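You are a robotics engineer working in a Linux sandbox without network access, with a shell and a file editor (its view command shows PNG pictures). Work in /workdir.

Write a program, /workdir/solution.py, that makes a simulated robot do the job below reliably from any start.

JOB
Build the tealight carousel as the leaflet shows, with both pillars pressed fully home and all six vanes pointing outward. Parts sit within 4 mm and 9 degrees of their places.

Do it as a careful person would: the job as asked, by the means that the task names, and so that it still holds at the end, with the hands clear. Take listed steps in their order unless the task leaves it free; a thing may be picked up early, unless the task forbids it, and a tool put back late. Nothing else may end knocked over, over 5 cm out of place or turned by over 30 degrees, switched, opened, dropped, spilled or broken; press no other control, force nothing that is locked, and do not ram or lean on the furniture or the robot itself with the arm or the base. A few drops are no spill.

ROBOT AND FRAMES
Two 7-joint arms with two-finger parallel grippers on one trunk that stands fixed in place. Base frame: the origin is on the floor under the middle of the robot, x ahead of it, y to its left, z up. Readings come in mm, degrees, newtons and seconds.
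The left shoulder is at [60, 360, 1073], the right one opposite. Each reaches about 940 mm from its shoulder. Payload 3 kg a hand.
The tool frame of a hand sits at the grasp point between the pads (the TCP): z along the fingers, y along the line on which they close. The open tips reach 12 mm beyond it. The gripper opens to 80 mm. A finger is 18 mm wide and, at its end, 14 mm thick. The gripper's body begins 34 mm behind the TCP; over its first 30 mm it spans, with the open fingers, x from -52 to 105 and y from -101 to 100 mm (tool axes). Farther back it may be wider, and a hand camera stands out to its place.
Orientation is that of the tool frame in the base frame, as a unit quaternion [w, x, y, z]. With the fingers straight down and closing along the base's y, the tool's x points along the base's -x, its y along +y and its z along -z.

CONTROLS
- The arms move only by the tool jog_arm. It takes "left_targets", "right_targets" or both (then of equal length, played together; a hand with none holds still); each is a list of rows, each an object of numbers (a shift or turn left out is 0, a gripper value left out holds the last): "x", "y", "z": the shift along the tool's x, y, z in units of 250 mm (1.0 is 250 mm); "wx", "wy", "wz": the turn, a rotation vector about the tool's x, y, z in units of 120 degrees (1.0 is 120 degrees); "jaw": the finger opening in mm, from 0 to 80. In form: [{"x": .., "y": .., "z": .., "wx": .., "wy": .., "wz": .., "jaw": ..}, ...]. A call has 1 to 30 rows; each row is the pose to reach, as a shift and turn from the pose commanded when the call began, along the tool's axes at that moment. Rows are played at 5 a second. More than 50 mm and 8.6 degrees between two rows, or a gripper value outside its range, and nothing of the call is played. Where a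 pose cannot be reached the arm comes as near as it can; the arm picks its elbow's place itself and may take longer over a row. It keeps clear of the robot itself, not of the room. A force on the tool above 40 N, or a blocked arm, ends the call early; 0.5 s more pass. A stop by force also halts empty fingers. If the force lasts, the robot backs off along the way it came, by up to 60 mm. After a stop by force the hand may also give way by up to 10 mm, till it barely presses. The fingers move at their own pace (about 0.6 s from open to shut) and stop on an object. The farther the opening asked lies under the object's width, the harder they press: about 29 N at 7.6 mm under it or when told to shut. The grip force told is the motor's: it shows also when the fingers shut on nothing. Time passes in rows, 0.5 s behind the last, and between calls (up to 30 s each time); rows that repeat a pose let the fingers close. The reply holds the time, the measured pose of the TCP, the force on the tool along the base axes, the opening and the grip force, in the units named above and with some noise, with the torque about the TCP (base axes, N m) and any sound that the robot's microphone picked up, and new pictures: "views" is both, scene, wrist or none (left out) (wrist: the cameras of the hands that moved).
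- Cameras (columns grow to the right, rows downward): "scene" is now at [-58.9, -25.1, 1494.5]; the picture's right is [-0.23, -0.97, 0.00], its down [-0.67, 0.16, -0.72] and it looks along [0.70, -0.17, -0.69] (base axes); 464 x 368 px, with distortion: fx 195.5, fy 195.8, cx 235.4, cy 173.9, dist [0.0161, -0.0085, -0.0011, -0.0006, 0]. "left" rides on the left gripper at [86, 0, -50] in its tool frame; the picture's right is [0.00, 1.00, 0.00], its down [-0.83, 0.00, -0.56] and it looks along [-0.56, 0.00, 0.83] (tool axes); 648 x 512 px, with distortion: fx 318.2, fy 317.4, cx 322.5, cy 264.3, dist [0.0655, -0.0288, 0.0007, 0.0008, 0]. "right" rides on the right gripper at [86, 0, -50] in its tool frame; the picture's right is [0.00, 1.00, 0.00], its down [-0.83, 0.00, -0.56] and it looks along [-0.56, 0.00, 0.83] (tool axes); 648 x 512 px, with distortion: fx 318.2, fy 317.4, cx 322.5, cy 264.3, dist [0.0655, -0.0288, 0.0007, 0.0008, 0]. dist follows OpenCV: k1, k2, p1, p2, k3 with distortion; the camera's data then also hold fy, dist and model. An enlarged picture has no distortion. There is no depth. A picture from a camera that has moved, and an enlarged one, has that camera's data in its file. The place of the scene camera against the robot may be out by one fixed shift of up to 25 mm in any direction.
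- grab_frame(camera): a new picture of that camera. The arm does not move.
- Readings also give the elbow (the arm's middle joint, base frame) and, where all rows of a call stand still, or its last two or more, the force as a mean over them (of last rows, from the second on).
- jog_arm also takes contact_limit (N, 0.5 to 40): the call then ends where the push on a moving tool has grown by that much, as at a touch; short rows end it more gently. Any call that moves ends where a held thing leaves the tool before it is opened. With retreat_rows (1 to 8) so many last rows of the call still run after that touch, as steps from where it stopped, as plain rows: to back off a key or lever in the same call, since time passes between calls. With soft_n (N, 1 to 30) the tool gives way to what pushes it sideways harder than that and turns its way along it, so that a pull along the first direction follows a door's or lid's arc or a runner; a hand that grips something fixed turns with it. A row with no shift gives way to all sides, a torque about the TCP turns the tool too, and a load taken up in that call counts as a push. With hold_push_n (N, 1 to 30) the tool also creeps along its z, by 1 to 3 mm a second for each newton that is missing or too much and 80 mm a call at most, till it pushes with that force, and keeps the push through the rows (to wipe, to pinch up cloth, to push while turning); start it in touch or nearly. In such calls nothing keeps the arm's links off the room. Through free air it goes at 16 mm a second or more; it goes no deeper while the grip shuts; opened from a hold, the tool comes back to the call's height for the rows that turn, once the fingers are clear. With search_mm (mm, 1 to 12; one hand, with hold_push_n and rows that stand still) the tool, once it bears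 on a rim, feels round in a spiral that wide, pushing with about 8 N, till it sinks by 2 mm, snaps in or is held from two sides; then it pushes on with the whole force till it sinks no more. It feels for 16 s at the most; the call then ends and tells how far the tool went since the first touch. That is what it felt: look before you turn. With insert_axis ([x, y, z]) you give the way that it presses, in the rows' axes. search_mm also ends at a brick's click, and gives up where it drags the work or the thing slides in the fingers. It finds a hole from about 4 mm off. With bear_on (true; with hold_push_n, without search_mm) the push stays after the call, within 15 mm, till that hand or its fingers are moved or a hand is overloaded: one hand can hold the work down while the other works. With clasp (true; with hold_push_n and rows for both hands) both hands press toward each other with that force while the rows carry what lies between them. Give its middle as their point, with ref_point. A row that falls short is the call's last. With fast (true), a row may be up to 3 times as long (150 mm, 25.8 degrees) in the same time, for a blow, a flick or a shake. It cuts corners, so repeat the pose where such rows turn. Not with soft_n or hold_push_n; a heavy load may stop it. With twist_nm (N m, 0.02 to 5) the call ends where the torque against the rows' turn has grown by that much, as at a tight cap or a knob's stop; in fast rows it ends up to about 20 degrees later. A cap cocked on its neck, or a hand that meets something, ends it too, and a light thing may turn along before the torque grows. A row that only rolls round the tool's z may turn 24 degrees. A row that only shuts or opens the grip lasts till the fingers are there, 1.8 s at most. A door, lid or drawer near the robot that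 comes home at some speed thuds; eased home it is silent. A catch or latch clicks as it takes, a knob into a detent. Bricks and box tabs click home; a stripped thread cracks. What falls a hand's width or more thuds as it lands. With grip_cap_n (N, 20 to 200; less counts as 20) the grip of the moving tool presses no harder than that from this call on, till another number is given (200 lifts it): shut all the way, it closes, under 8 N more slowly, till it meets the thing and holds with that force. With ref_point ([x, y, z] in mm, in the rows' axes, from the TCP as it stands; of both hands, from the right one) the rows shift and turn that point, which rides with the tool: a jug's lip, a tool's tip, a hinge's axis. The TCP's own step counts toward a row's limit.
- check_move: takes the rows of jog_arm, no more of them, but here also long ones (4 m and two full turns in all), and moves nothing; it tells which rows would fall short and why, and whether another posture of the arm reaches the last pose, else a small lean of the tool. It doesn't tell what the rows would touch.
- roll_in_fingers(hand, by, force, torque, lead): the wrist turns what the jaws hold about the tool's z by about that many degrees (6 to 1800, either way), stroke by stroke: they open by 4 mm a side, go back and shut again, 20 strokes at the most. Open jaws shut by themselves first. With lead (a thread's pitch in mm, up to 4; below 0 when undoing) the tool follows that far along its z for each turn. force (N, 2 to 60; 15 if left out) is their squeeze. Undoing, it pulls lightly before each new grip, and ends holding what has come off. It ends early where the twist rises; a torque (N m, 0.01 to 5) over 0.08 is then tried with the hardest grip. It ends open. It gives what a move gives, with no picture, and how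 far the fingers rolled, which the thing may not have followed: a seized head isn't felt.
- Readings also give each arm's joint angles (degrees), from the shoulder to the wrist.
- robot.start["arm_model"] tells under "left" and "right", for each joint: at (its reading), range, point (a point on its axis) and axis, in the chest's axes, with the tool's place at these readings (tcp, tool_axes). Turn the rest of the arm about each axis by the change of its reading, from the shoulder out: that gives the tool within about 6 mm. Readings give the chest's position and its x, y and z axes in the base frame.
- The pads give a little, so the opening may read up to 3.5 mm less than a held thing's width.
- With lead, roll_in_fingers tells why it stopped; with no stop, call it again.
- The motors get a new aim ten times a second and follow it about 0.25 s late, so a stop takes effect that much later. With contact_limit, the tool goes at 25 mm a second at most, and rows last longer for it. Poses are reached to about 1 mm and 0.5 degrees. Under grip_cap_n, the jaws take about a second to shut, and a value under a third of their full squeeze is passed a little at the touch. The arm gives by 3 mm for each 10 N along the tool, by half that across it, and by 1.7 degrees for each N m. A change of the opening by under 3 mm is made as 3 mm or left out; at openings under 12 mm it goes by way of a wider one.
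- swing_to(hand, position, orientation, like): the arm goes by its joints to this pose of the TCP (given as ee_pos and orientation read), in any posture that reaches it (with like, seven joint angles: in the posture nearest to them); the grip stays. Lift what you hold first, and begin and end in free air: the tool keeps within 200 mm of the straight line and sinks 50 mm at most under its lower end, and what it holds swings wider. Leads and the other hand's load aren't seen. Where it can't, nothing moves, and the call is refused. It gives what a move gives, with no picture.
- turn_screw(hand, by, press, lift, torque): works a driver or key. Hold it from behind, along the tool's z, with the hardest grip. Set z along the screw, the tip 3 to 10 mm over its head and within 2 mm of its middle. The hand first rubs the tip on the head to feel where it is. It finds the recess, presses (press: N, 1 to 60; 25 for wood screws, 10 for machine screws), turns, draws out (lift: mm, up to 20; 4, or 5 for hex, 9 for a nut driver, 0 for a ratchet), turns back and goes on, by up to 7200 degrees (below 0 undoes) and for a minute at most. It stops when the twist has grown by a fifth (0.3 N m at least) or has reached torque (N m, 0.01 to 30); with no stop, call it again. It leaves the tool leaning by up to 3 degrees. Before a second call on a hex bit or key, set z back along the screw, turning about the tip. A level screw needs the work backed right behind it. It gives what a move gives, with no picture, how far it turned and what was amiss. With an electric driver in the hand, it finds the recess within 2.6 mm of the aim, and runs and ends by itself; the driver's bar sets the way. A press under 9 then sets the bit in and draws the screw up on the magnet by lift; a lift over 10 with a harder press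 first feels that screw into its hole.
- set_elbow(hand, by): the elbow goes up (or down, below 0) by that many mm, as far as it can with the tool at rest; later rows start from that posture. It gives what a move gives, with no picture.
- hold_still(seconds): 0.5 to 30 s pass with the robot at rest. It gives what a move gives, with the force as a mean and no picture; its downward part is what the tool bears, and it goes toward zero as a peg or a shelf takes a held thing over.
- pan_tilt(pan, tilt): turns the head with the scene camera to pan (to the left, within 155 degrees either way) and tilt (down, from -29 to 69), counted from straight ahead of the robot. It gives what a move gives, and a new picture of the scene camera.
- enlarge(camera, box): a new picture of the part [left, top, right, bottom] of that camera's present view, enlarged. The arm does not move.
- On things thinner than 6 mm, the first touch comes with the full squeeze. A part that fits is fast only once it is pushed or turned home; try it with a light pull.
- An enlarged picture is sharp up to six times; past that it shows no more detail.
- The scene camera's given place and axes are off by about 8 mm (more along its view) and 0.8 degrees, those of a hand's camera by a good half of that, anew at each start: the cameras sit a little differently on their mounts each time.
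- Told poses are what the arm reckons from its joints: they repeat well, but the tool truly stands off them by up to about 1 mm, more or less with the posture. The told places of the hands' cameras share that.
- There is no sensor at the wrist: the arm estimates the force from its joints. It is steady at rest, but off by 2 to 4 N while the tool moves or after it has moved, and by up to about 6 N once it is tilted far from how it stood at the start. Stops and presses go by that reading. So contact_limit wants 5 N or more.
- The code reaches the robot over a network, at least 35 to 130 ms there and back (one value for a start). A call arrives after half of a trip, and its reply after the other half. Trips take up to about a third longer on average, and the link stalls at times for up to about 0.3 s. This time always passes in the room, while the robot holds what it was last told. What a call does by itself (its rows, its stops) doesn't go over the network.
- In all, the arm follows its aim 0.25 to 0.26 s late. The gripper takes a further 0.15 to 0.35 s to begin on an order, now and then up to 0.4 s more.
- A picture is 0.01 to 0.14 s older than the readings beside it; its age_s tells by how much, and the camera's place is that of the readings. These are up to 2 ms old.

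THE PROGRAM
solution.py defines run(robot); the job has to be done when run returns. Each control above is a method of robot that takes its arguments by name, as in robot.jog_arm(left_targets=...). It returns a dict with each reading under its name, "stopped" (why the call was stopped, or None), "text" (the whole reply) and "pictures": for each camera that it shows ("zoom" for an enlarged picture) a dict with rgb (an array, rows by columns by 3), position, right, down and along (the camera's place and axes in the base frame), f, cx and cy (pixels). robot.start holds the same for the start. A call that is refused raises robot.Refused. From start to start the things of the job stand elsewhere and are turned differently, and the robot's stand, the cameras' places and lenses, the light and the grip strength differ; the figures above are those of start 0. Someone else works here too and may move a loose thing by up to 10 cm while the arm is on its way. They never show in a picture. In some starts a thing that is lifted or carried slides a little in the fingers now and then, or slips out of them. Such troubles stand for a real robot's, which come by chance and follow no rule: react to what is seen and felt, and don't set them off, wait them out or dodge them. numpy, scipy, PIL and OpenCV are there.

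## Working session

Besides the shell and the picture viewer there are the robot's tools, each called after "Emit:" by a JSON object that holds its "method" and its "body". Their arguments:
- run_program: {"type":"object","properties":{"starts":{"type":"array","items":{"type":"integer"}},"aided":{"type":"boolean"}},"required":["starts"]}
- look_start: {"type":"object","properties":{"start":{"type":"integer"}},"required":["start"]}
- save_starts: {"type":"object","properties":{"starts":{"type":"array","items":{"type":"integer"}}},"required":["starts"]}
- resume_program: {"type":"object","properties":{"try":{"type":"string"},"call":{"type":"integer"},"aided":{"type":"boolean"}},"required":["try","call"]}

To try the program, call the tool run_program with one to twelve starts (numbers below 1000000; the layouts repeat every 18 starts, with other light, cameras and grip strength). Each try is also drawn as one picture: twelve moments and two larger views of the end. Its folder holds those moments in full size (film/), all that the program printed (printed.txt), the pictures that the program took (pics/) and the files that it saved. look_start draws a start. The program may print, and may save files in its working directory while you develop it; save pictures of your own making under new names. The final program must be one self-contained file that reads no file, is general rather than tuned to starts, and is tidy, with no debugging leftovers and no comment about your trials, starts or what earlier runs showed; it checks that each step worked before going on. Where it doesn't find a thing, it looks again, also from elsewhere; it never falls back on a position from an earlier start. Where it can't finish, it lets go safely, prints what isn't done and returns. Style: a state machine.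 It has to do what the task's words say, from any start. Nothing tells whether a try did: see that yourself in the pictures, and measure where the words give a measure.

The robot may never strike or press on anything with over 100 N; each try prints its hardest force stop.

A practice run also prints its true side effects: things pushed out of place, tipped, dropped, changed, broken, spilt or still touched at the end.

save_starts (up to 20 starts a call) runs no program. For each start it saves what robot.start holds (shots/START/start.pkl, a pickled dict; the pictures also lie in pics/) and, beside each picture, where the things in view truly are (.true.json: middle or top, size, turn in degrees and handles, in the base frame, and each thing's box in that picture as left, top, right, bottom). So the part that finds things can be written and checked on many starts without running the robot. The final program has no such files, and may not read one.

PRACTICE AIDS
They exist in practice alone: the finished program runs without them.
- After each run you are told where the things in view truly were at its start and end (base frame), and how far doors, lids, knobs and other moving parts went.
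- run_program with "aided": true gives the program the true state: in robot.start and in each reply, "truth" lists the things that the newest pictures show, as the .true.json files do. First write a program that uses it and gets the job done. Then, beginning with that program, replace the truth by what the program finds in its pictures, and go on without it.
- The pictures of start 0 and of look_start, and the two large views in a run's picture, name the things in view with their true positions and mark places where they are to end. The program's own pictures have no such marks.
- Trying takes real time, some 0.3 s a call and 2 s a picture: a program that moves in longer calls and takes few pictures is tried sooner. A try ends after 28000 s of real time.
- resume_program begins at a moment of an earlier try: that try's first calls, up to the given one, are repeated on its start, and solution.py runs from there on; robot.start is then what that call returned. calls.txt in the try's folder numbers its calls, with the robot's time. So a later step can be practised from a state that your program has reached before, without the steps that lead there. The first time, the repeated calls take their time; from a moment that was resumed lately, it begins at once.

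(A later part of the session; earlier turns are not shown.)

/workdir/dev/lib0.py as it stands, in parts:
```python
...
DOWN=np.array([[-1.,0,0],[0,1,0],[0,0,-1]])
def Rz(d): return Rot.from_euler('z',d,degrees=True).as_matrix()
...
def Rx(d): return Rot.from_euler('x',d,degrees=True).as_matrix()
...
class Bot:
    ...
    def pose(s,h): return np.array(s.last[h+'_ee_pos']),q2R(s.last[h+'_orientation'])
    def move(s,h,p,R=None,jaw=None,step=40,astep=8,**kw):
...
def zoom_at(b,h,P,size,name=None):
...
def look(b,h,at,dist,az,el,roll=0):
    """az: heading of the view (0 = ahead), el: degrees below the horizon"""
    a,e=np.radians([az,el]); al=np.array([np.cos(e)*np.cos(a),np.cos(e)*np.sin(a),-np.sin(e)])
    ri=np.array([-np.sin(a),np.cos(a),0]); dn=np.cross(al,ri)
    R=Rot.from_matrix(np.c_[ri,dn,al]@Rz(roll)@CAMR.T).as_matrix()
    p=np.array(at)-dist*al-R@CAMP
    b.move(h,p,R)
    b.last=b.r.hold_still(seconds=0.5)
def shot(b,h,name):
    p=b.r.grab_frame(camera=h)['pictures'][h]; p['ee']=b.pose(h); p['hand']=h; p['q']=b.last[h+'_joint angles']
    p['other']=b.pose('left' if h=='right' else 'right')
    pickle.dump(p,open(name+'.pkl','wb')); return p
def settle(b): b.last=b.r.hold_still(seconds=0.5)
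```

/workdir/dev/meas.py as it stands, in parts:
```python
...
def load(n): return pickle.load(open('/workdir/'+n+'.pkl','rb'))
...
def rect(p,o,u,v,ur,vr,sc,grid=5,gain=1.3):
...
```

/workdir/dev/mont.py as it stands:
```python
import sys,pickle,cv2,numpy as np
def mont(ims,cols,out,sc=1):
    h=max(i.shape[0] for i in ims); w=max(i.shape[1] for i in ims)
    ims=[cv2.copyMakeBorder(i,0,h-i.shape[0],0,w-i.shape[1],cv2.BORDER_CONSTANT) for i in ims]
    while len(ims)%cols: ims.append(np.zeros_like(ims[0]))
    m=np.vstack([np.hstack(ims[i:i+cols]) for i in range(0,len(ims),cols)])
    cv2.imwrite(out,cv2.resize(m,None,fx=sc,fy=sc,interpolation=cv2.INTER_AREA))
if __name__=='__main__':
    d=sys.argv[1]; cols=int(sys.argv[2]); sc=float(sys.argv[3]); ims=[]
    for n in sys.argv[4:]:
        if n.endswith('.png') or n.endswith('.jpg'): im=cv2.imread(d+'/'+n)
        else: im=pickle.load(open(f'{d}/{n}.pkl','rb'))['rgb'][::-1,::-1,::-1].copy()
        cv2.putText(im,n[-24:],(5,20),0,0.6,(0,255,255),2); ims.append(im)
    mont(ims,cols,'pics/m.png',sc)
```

View /workdir/pics/m.png

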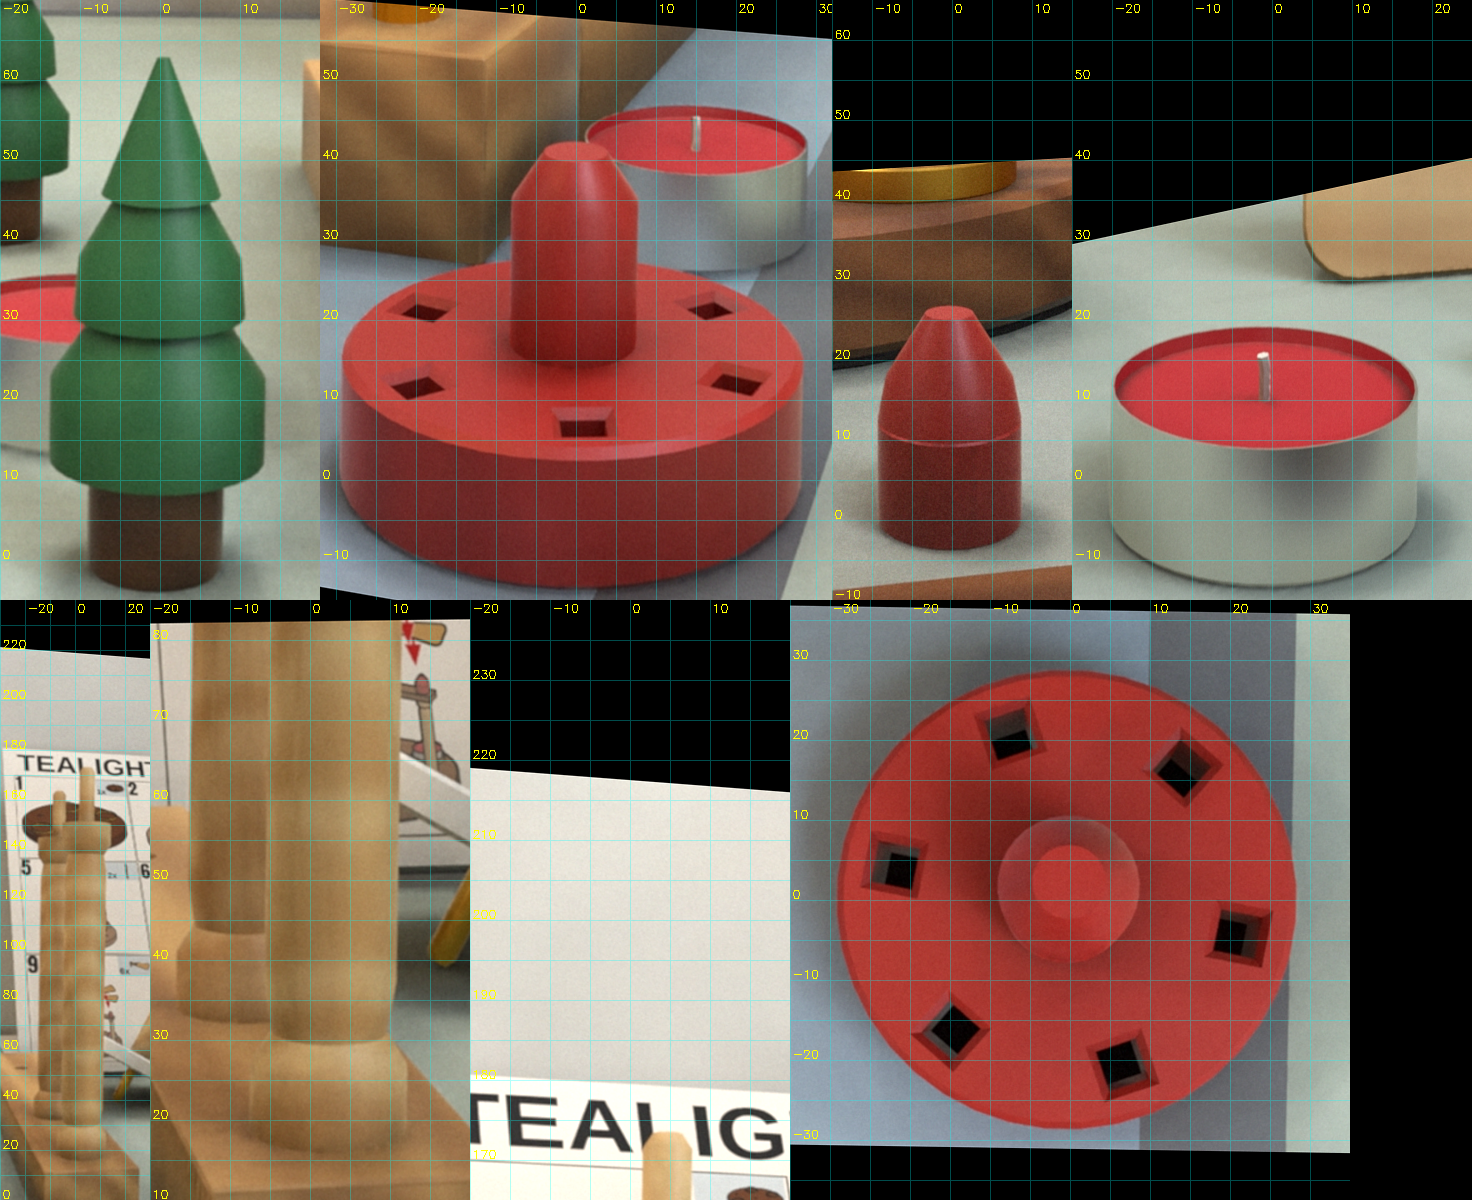

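```bash
cd /workdir/dev; cat > t2.py <<'E'
from meas import *
L=lambda n:load('surv/0/'+n)
X,Y=[0,-1,0],[1,0,0]
a=[rect(L('s8'),[0,0,760],X,Y,(-300,100),(520,1040),1.3,20),rect(L('s3'),[0,0,740],X,Y,(0,400),(520,1040),1.3,20),rect(L('s4'),[0,0,740],X,Y,(300,700),(520,1040),1.3,20)]
b=[rect(L('s7'),[0,-25,740],[-1,0,0],[0,0,1],(-1040,-640),(0,280),1.3,20),rect(L('s3'),[0,165,740],[1,0,0],[0,0,1],(640,1040),(0,280),1.3,20),rect(load('runs/004_start0/base5'),[800.9,-254.1,764],Rz(-3.84)@X,Rz(-3.84)@Y,(-105,105),(-105,105),2.4,5)]
mont([np.hstack(a),np.hstack([cv2.copyMakeBorder(i,0,505-i.shape[0],0,0,0) for i in b])],1,'../pics/m.png')
E
python3 t2.py
```

```text
(no output)
```

View /workdir/pics/m.png

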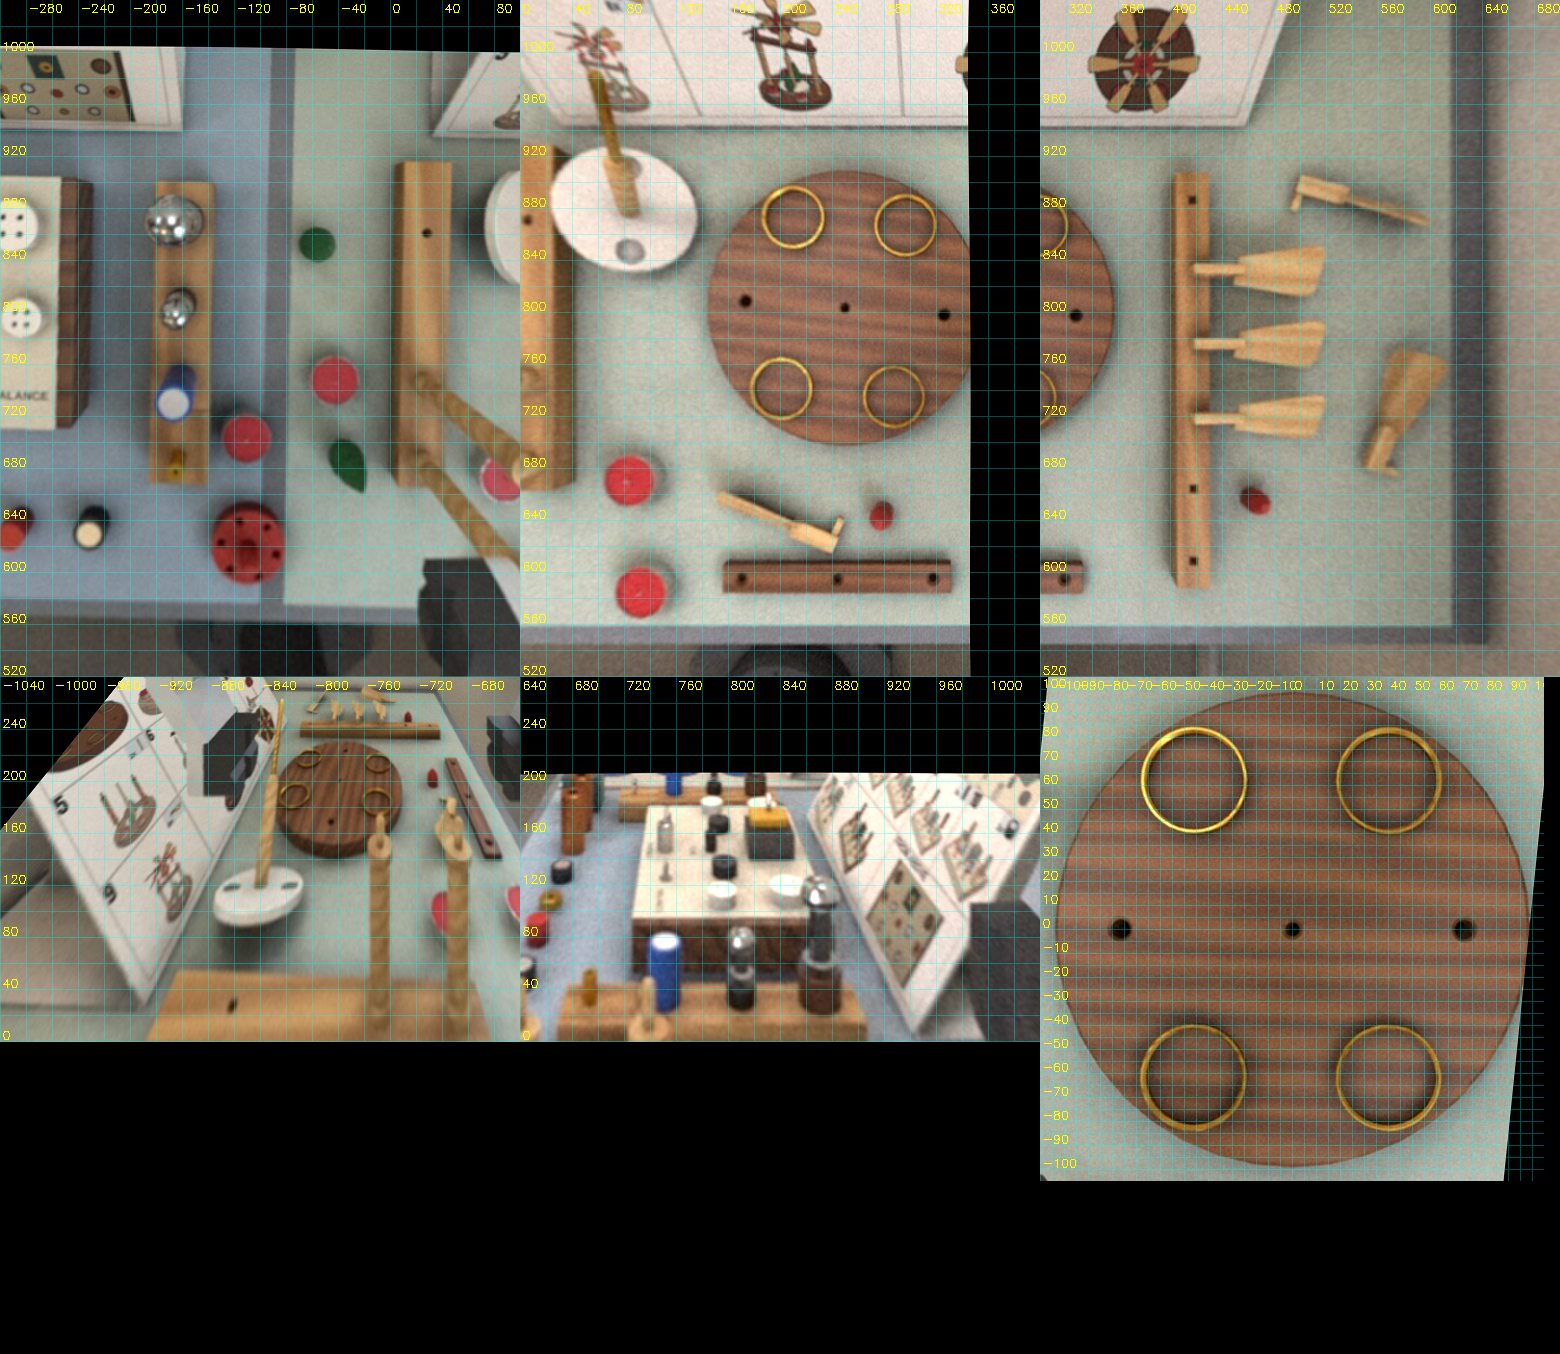

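```bash
cd /workdir
cat > dev/e5.py <<'E'
def show(b,name,c,size,yaws=(0,90),jaw=None):
    P=np.array([560,-200,1020.])
    for j,yaw in enumerate(yaws):
        b.move('right',P,Rz(yaw)@DOWN); settle(b)
        for k,(cc,s) in enumerate(zip(c,size)):
            p=zoom_at(b,'left',P+Rz(yaw)@np.array(cc),s); p['other']=b.pose('right'); pickle.dump(p,open(f'{name}{j}_{k}.pkl','wb'))
def grip(b,w):
    b.last=b.r.jog_arm(right_targets=[{'jaw':w}]); print('grip',b.last['right_width'],b.last['right_gripper_force'])
def st(b): print(b.last['t'],b.last['right_ee_pos'],b.last['right_ft_force'],b.last['right_width'],b.last['right_gripper_force'],b.last['stopped'])
def run(robot):
    b=Bot(robot)
    b.move('left',[560,200,1050],Rz(-90)@DOWN)
    look(b,'left',[560,-200,960],330,-90,0)
    look(b,'right',[873,-137,833],330,10,15)
    zoom_at(b,'right',[873,-137,833],280,'tt0'); zoom_at(b,'right',[873,-95,760],110,'tt1'); zoom_at(b,'right',[873,-170,890],110,'tt2')
    b.move('right',[700,-200,1020],DOWN)
    look(b,'right',[873,-95,760],300,25,55); zoom_at(b,'right',[873,-95,760],120,'tt3')
    # vane
    b.move('right',[724,-432,900],Rz(90)@DOWN,jaw=24)
    b.move('right',[724,-432,769]); st(b); b.move('right',[724,-432,769]); st(b); settle(b); st(b); b.move('right',[724,-432,769]); st(b)
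    shot(b,'right','v_pre')
    grip(b,0); st(b)
    b.move('right',[724,-432,800],step=10); st(b); shot(b,'right','v_held')
    b.move('right',[724,-432,950])
    P=np.array([560,-200,1020.])
    show(b,'vane',[[-20,0,-10]],[130],yaws=(90,0,-90))
    # view from the top of the vane
    b.move('right',P,Rx(-80)@DOWN); settle(b); p=zoom_at(b,'left',P+[-20,0,0],130); p['other']=b.pose('right'); pickle.dump(p,open('vane_u.pkl','wb'))
    b.move('right',P,Rx(45)@DOWN); settle(b); p=zoom_at(b,'left',P+[-20,0,0],130); p['other']=b.pose('right'); pickle.dump(p,open('vane_t.pkl','wb'))
    b.move('right',[724,-432,900],Rz(90)@DOWN); b.move('right',[724,-432,790]); b.move('right',[724,-432,790])
    b.move('right',[724,-432,765],step=3,contact_limit=6); st(b); grip(b,24)
    b.move('right',[724,-432,1000])
    # pillar
    b.move('right',[699,-25,1000],DOWN,jaw=50); b.move('right',[699,-25,890]); b.move('right',[699,-25,890]); shot(b,'right','p_pre'); grip(b,0)
    for z in (895,900,910,930): b.move('right',[699,-25,z]); st(b)
    b.move('right',[680,-120,1000])
    show(b,'pil',[[0,0,-60],[0,0,0],[0,0,-125]],[240,80,80],yaws=(0,90))
    b.move('right',[796.1,-325.9,960],DOWN);
    for i in range(3): b.move('right',[796.1,-325.9,915]); st(b)
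    shot(b,'right','p_above'); zoom_at(b,'right',[796.1,-325.9,775],60,'p_above2')
    for z in np.arange(910,880,-2.):
        b.move('right',[796.1,-325.9,z]); st(b)
        if b.last['stopped']: break
    print(b.last['text'])
    zoom_at(b,'right',[796.1,-325.9,775],60,'p_in')
    grip(b,50); b.move('right',[796.1,-325.9,1000])
E
cat dev/lib0.py dev/e5.py > solution.py
```

```text
(no output)
```

Emit:
{"method": "run_program", "body": {"starts": [0]}}

```text
start 0: the program ran to its end; ended at 97 s after 87 calls; force stops 1, the hardest at 40 N; side effects: none; picture: runs/008_start0/film.png
truly, at the start (base frame, mm): carousel base middle [802.0, -254.0, 755.0], turned -94.0 degrees; scented tealight middle [701.0, 109.0, 748.0], turned 33.0 degrees; scented tealight middle [748.0, 41.0, 748.0], turned 115.0 degrees; scented tealight middle [675.0, -94.0, 748.0], turned 69.0 degrees; scented tealight middle [593.0, -102.0, 748.0], turned 77.0 degrees; finial middle [647.0, -279.0, 753.0], turned 134.0 degrees; fir tree middle [688.0, 31.0, 772.0], turned -124.0 degrees; finial middle [659.0, -461.0, 753.0], turned 107.0 degrees; fir tree middle [854.0, 57.0, 772.0], turned 159.0 degrees; turntable middle [873.0, -137.0, 833.0], turned -87.0 degrees; cross beam middle [600.0, -245.0, 745.0], turned -90.0 degrees; rotor hub middle [615.0, 105.0, 760.0], turned -40.0 degrees; vane middle [648.0, -203.0, 750.0], turned 65.0 degrees; vane middle [724.0, -570.0, 750.0], turned -18.0 degrees; vane middle [724.0, -454.0, 764.0], turned -90.0 degrees; vane middle [776.0, -454.0, 764.0], turned -90.0 degrees
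truly, at the end (base frame, mm): carousel base middle [802.0, -254.0, 755.0], turned -94.0 degrees; scented tealight middle [701.0, 109.0, 748.0], turned 33.0 degrees; scented tealight middle [748.0, 41.0, 748.0], turned 115.0 degrees; scented tealight middle [675.0, -94.0, 748.0], turned 69.0 degrees; scented tealight middle [593.0, -102.0, 748.0], turned 77.0 degrees; finial middle [647.0, -279.0, 753.0], turned 134.0 degrees; fir tree middle [688.0, 31.0, 772.0], turned -124.0 degrees; fir tree middle [854.0, 57.0, 772.0], turned 159.0 degrees; turntable middle [873.0, -137.0, 833.0], turned -87.0 degrees; cross beam middle [600.0, -245.0, 745.0], turned -90.0 degrees; rotor hub middle [615.0, 105.0, 760.0], turned -40.0 degrees; vane middle [648.0, -203.0, 750.0], turned 65.0 degrees; vane middle [724.0, -570.0, 750.0], turned -18.0 degrees; vane middle [727.0, -453.0, 757.0], turned -92.0 degrees; vane middle [776.0, -454.0, 764.0], turned -90.0 degrees; vane middle [828.0, -454.0, 764.0], turned -90.0 degrees
rr [ 0.3 -0.2  0.4] 17.5 None
54.6 [724.6, -431.4, 765.2] [1.0, -0.7, 0.7] 12.2 16.5 None
grip 24.2 0.0
grip 17.6 28.8
65.0 [699.1, -25.4, 894.7] [0.3, -1.8, -0.3] 17.6 28.3 None
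65.8 [698.0, -24.7, 899.8] [0.1, -0.2, -0.5] 17.4 29.0 None
move right [699. -25. 910.] err [ 0.   0.3 -3.4] 0.0 stopped in row 1 (right hand): the held thing left the tool; the commanded pose is now the measured one
66.4 [699.0, -24.7, 906.6] [1.7, -1.4, 0.8] 0.0 22.7 stopped in row 1 (right hand): the held thing left the tool; the commanded pose is now the measured one
67.2 [699.4, -25.1, 929.3] [0.7, 0.9, -0.6] 0.0 22.9 None
80.8 [796.1, -327.0, 915.7] [-1.4, 0.8, 1.2] 0.0 22.4 None
81.5 [796.3, -326.0, 913.8] [1.7, 0.5, -0.1] 0.0 22.2 None
82.3 [796.4, -325.2, 915.2] [1.9, 1.3, -0.6] 0.0 22.8 None
83.3 [796.2, -326.1, 910.3] [0.5, 0.1, 1.5] 0.0 22.9 None
84.0 [796.1, -326.4, 908.1] [-0.7, 0.3, 1.3] 0.0 22.6 None
84.8 [795.8, -324.9, 905.5] [1.1, 0.5, 1.0] 0.0 22.8 None
85.6 [796.5, -326.7, 903.7] [1.6, 0.3, 0.8] 0.0 22.4 None
86.4 [795.6, -325.4, 902.9] [0.5, 0.1, 0.5] 0.0 22.5 None
87.1 [796.6, -325.8, 899.5] [0.5, -1.2, -0.8] 0.0 22.5 None
87.9 [795.6, -326.4, 898.3] [-0.4, 1.3, 0.3] 0.0 22.7 None
88.7 [797.0, -325.6, 895.7] [0.5, 1.4, 0.7] 0.0 22.6 None
89.5 [795.5, -326.2, 894.2] [-0.3, 1.0, 1.5] 0.0 23.0 None
90.2 [795.7, -325.9, 891.8] [0.5, 2.3, 0.5] 0.0 22.6 None
91.0 [795.7, -326.0, 890.5] [-0.3, 2.0, 1.0] 0.0 22.4 None
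91.8 [796.9, -325.1, 887.4] [-0.1, -0.4, 1.0] 0.0 22.5 None
92.5 [795.7, -326.2, 886.5] [-0.5, -0.3, 0.9] 0.0 22.3 None
93.3 [795.8, -326.1, 884.3] [-0.9, 0.4, 1.3] 0.0 22.3 None
94.1 [796.4, -326.1, 880.7] [-0.4, 1.2, -0.5] 0.0 22.3 None
t: 94.1
left_ee_pos: [560.5, 40.7, 1002.5]
left_orientation: [0.332, 0.623, 0.626, -0.331]
left_ft_force: [-3.2, 5.0, -4.2]
left_torque: [-0.52, -0.15, 0.5]
left_width: 80.0
left_gripper_force: 0.1
left_joint angles: [24.4, 9.1, -2.1, 125.9, 77.7, 51.8, -123.7]
left_elbow: [180.9, 308.9, 1372.0]
right_ee_pos: [796.4, -326.1, 880.7]
right_orientation: [0.0, 0.0, 1.0, 0.001]
right_ft_force: [-0.4, 1.2, -0.5]
right_torque: [0.04, -0.05, 0.0]
right_width: 0.0
right_gripper_force: 22.3
right_joint angles: [-2.9, 46.3, 7.5, 77.8, -6.4, 56.4, 5.8]
right_elbow: [345.3, -363.8, 1232.1]
right joints allow a turn about the tool's z of: [130.0, -230.0]
chest position: [0.0, 0.2, 1072.9]
chest axes: [[1.0, 0.0, 0.0], [0.0, 1.0, 0.0], [0.0, 0.0, 1.0]]
head pan, tilt: [-13.5, 43.6]
stops so far: 1, the hardest at 40 N
grip 49.7 0.0
```

```bash
cd /workdir; head -14 runs/008_start0/printed.txt; python3 dev/mont.py runs/008_start0 4 0.6 tt0 tt1 tt2 tt3 v_pre v_held vane0_0 vane1_0 vane2_0 vane_u vane_t p_pre
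```

```text
17.5 [724.4, -433.7, 769.3] [-0.2, -0.1, 3.2] 23.9 0.1 None
18.3 [723.3, -431.8, 768.6] [0.2, 0.2, 2.1] 23.9 0.1 None
19.4 [723.3, -431.9, 768.7] [0.1, 0.2, 2.0] 23.9 0.1 None
20.1 [724.3, -431.9, 768.6] [-0.4, -0.1, 1.7] 23.9 0.0 None
grip 11.4 29.5
21.2 [722.7, -433.2, 767.9] [-1.0, 1.7, 1.8] 11.4 29.5 stopped in row 1 (right hand): the force on the tool passed its limit at 40 N (the readings are from after the stop); the commanded pose is now the measured one
move right [ 724. -432.  800.] err [ 2.7 -1.6  5.1] 0.8 None
23.0 [726.7, -433.6, 805.1] [1.6, -0.2, 2.5] 12.3 17.2 None
move right [ 724. -432.  950.] err [-1.4  0.9 -5.3] 0.6 None
move right [ 560. -200. 1020.] err [ 0.3 -0.2  0.4] 17.5 None
54.6 [724.6, -431.4, 765.2] [1.0, -0.7, 0.7] 12.2 16.5 None
grip 24.2 0.0
grip 17.6 28.8
65.0 [699.1, -25.4, 894.7] [0.3, -1.8, -0.3] 17.6 28.3 None
```

View /workdir/pics/m.png

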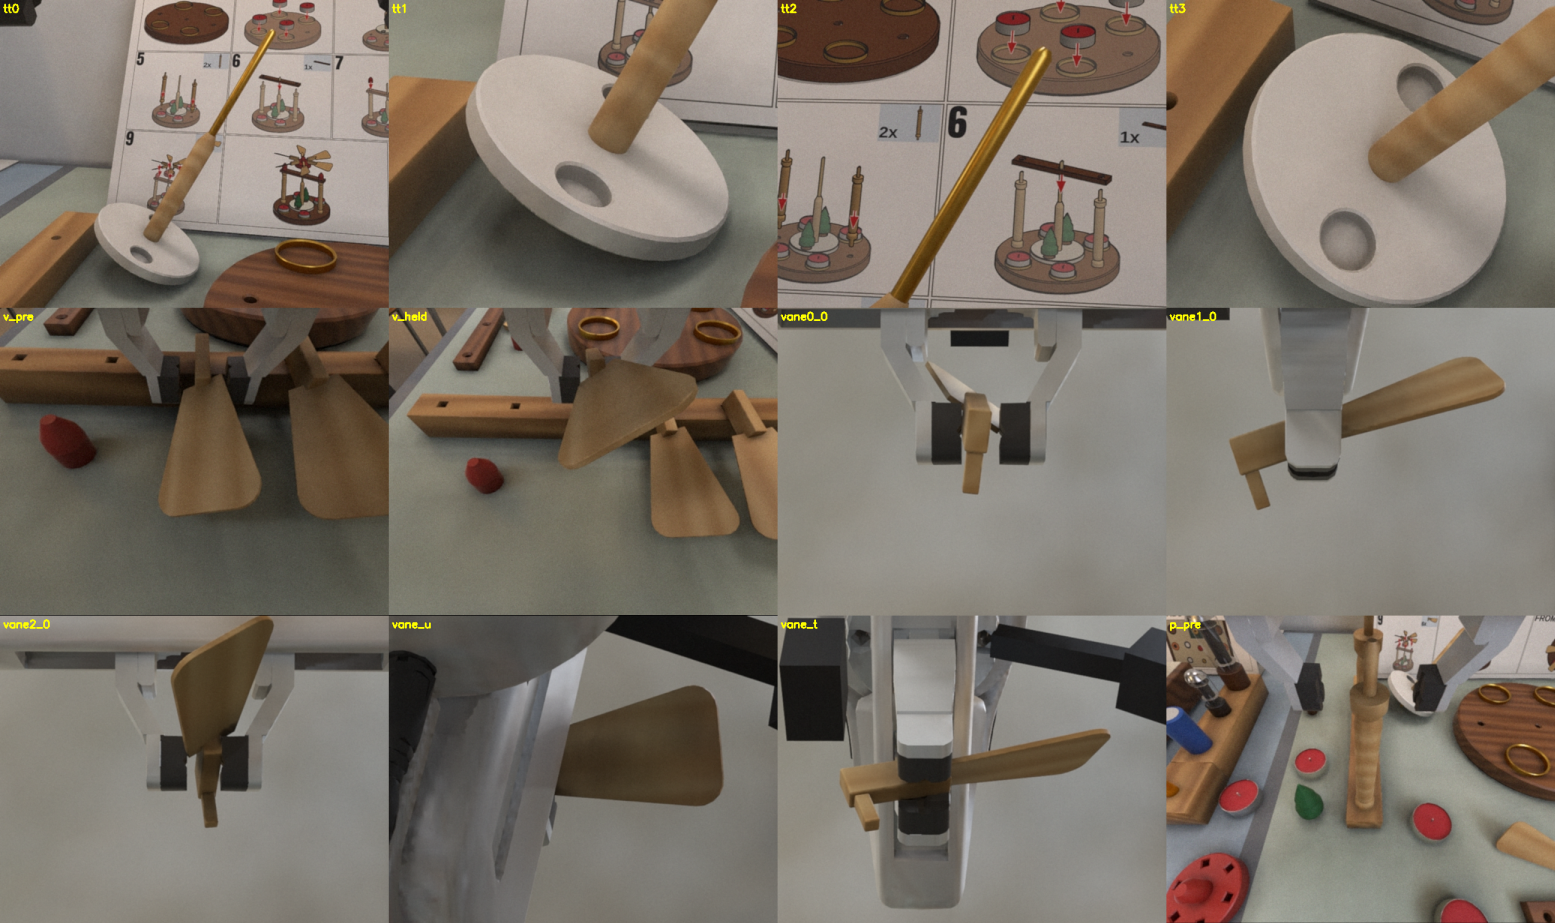

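```bash
cd /workdir; ls runs/008_start0/film; cd dev; cat > t2.py <<'E'
from meas import *
L=lambda n:load('runs/008_start0/'+n)
ims=[]
p=L('vane1_0'); e,E=p['other']; ims.append(rect(p,e,E[:,0],-E[:,2],(-35,70),(-30,30),8,5))
p=L('vane0_0'); e,E=p['other']; ims.append(rect(p,e-25*E[:,0],E[:,1],-E[:,2],(-25,25),(-30,30),8,5))
a=np.hstack(ims)
f=cv2.imread('../runs/008_start0/film.png')[600:]
b=np.hstack([rect(load('surv/0/s7'),[0,-25,740],[1,0,0],[0,0,1],(660,800),(0,190),2.4,10),rect(load('surv/0/s3'),[0,-25,740],[1,0,0],[0,0,1],(660,800),(0,190),2.4,10),L('p_pre')['rgb'][::-1,::-1,::-1][:456]])
mont([a,b,f],1,'../pics/m.png')
E
python3 t2.py
```

```text
00_0s.png
01_6s.png
02_18s.png
03_23s.png
04_36s.png
05_42s.png
06_56s.png
07_62s.png
08_76s.png
09_81s.png
10_92s.png
11_97s.png
```

View /workdir/pics/m.png

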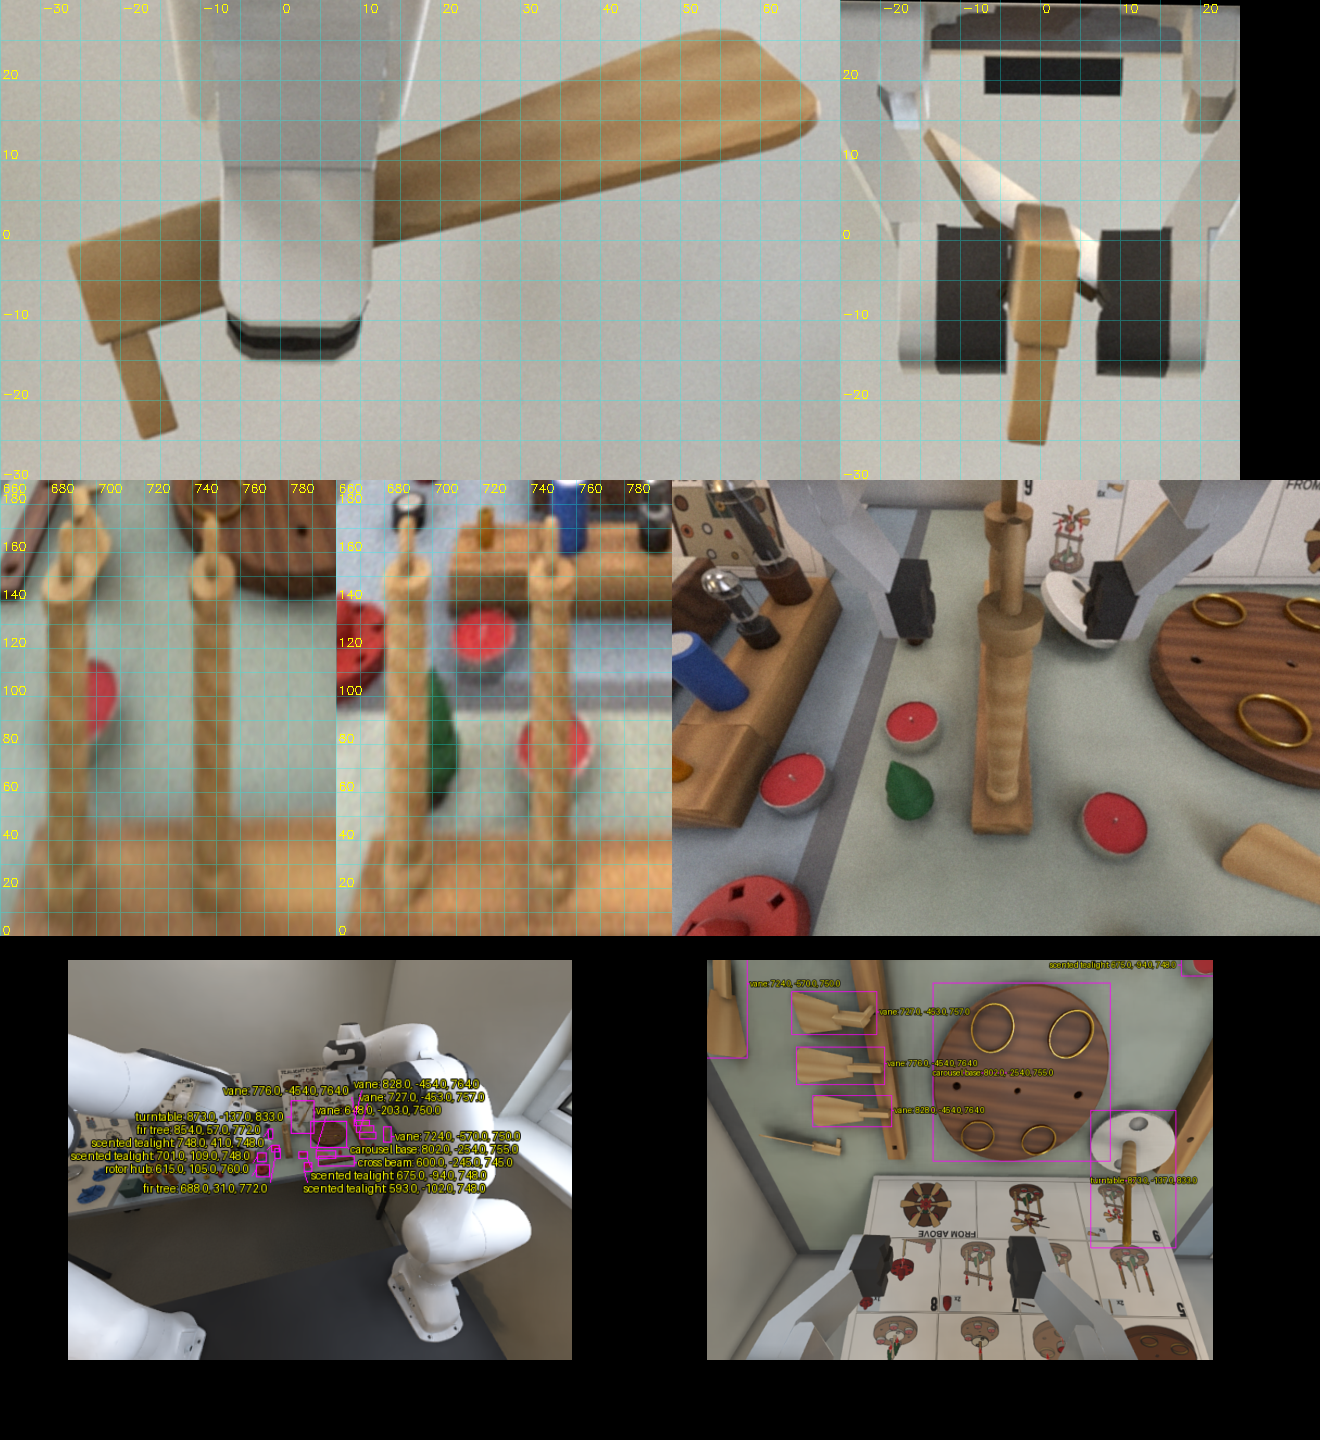

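```bash
cd /workdir
python3 - <<'E'
s=open('dev/e5.py').read()
head=s[:s.index('def run')]
open('dev/e6.py','w').write(head+'''
def rel(b,rows,**kw):
    b.last=b.r.jog_arm(right_targets=rows,**kw); return np.array(b.last['right_ee_pos'])
def run(robot):
    b=Bot(robot)
    b.move('left',[560,200,1050],Rz(-90)@DOWN)
    look(b,'left',[560,-200,960],330,-90,0)
    b.move('right',[750,-300,950],DOWN); settle(b); p0=b.pose('right')[0]
    print('null',[(rel(b,[{}])-p0).round(1).tolist() for i in range(6)])
    print('down',[(rel(b,[{'z':2/250}])-p0+[0,0,2*i+2]).round(1).tolist() for i in range(10)])
    p0=p0-[0,0,20]
    print('down3rows',[(rel(b,[{'z':2/250}]*4)-p0+[0,0,2*i+2]).round(1).tolist() for i in range(6)])
    p0=p0-[0,0,12]
    print('side',[(rel(b,[{'y':0.3/250}])-p0).round(1).tolist() for i in range(10)])
    p0=p0+[0,3,0]
    print('limit',[(rel(b,[{'z':5/250}],contact_limit=6)-p0+[0,0,5*i+5]).round(1).tolist() for i in range(6)])
    b.move('right',[689,-100,1000],DOWN,jaw=50);b.move('right',[689,-25,1000]); b.move('right',[689,-25,890]); shot(b,'right','p_pre'); grip(b,0)
    b.move('right',[689,-25,930],step=10); st(b)
    b.move('right',[680,-120,1000])
    show(b,'pil',[[0,0,-60],[0,0,0],[0,0,-125]],[240,80,80],yaws=(0,90))
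    b.move('right',[796.1,-325.9,960],DOWN);
    b.move('right',[796.1,-325.9,915]); st(b)
    shot(b,'right','p_above'); zoom_at(b,'right',[796.1,-325.9,775],60,'p_above2')
    for z in range(18):
        rel(b,[{'z':2/250}]); print(b.last['right_ee_pos'],b.last['right_ft_force'],b.last['stopped'] or '', b.last.get('sound',''))
        if b.last['stopped']: break
    print([k for k in b.last if k[:4] not in ('left','righ')])
    zoom_at(b,'right',[796.1,-325.9,775],60,'p_in')
    grip(b,50); b.move('right',[796.1,-325.9,1000])
    look(b,'right',[796,-326,800],250,0,15); zoom_at(b,'right',[796.1,-325.9,775],60,'p_in2'); zoom_at(b,'right',[796.1,-325.9,840],240,'p_in3')
''')
E
cat dev/lib0.py dev/e6.py > solution.py
```

```text
(no output)
```

Emit:
{"method": "run_program", "body": {"starts": [0]}}

```text
start 0: the program ran to its end; ended at 84 s after 89 calls; force stops 0; side effects: none; picture: runs/009_start0/film.png
truly, at the start (base frame, mm): carousel base middle [802.0, -254.0, 755.0], turned -94.0 degrees; scented tealight middle [701.0, 109.0, 748.0], turned 33.0 degrees; scented tealight middle [748.0, 41.0, 748.0], turned 115.0 degrees; scented tealight middle [675.0, -94.0, 748.0], turned 69.0 degrees; scented tealight middle [593.0, -102.0, 748.0], turned 77.0 degrees; finial middle [647.0, -279.0, 753.0], turned 134.0 degrees; fir tree middle [688.0, 31.0, 772.0], turned -124.0 degrees; finial middle [659.0, -461.0, 753.0], turned 107.0 degrees; fir tree middle [854.0, 57.0, 772.0], turned 159.0 degrees; turntable middle [873.0, -137.0, 833.0], turned -87.0 degrees; cross beam middle [600.0, -245.0, 745.0], turned -90.0 degrees; rotor hub middle [615.0, 105.0, 760.0], turned -40.0 degrees; vane middle [648.0, -203.0, 750.0],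 turned 65.0 degrees; vane middle [724.0, -570.0, 750.0], turned -18.0 degrees; vane middle [724.0, -454.0, 764.0], turned -90.0 degrees; vane middle [776.0, -454.0, 764.0], turned -90.0 degrees
truly, at the end (base frame, mm): carousel base middle [802.0, -254.0, 755.0], turned -94.0 degrees; scented tealight middle [701.0, 109.0, 748.0], turned 33.0 degrees; scented tealight middle [748.0, 41.0, 748.0], turned 115.0 degrees; scented tealight middle [675.0, -94.0, 748.0], turned 69.0 degrees; scented tealight middle [593.0, -102.0, 748.0], turned 77.0 degrees; finial middle [647.0, -279.0, 753.0], turned 134.0 degrees; fir tree middle [688.0, 31.0, 772.0], turned -124.0 degrees; finial middle [659.0, -461.0, 753.0], turned 107.0 degrees; fir tree middle [854.0, 57.0, 772.0], turned 159.0 degrees; turntable middle [873.0, -137.0, 833.0], turned -87.0 degrees; cross beam middle [600.0, -245.0, 745.0], turned -90.0 degrees; rotor hub middle [615.0, 105.0, 760.0], turned -40.0 degrees; vane middle [648.0, -203.0, 750.0], turned 65.0 degrees; vane middle [724.0, -570.0, 750.0], turned -18.0 degrees; vane middle [724.0, -454.0, 764.0], turned -90.0 degrees; vane middle [776.0, -454.0, 764.0], turned -90.0 degrees
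null [[0.0, 0.0, 0.0], [0.0, 0.0, 0.0], [0.0, 0.0, 0.0], [0.0, 0.0, 0.0], [0.0, 0.0, 0.0], [0.0, 0.0, 0.0]]
down [[-0.4, -0.2, 0.7], [-0.1, -0.1, 0.3], [-0.3, -0.2, 0.2], [-0.2, -0.1, 0.1], [0.0, -0.5, -0.1], [-0.1, -0.2, 0.8], [0.1, -0.1, 0.5], [0.0, -0.3, 0.0], [0.2, -0.3, -0.5], [-0.1, -0.5, 0.8]]
down3rows [[-0.3, -0.4, 0.1], [0.0, -0.3, 0.6], [-0.1, -0.3, 0.2], [0.0, -0.4, 0.7], [0.1, -0.4, 0.3], [0.2, -0.3, 0.1]]
side [[0.2, -0.3, 0.1], [-0.6, 0.8, -0.1], [-0.5, 0.8, -0.1], [-0.6, 0.8, -0.1], [-0.6, 0.8, -0.1], [-0.3, 1.8, 0.0], [-0.3, 1.7, 0.0], [-0.3, 1.8, 0.0], [0.2, 2.8, 0.2], [0.1, 2.8, 0.2]]
limit [[-0.1, -0.3, 0.7], [-0.1, -0.3, 1.0], [0.1, -0.2, 0.2], [-0.6, -0.4, 0.6], [-0.5, -0.4, 0.7], [-0.1, -0.3, 0.8]]
grip 17.8 29.0
49.5 [689.3, -24.6, 929.9] [1.2, -0.3, 2.0] 17.8 28.6 None
63.6 [795.5, -326.2, 915.6] [0.0, 0.4, 0.2] 17.8 28.8 None
[795.4, -326.1, 912.9] [-0.5, -1.0, 2.0]  
[795.5, -326.2, 910.9] [-0.7, -1.4, 1.7]  
[795.4, -326.1, 909.5] [-0.9, -0.7, 0.9]  
[795.4, -325.9, 907.5] [-0.2, -0.5, 0.9]  
[795.4, -326.0, 905.1] [-0.9, -0.7, 0.4]  
[795.5, -325.9, 903.3] [0.2, -0.3, -0.1]  
[795.6, -325.8, 902.3] [0.0, -0.6, 1.6]  
[795.8, -325.8, 901.3] [0.0, -0.4, 3.0]  
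[796.3, -325.8, 900.8] [0.5, 0.0, 4.7]  
[795.5, -325.8, 896.0] [0.5, -1.7, 2.9]  
[795.6, -325.8, 895.5] [0.1, -1.7, 4.6]  
[796.1, -325.7, 894.9] [-0.1, -1.4, 7.1]  
[796.4, -325.7, 894.1] [-0.2, -1.3, 9.2]  
[796.2, -325.6, 893.7] [-0.2, -1.9, 10.9]  
[796.6, -325.4, 892.9] [-0.2, -1.8, 13.0]  
[796.8, -325.7, 889.2] [2.0, -1.4, 9.1]  
[797.1, -325.7, 889.2] [1.3, -1.8, 11.5]  
[797.6, -325.9, 888.9] [0.7, -0.6, 15.1]  
['stopped', 'text', 't', 'chest position', 'chest axes', 'head pan, tilt', 'pictures']
grip 49.8 0.0
move right [ 796.1 -325.9 1000. ] err [-0.5 -0.7 -9.3] 0.6 None
```

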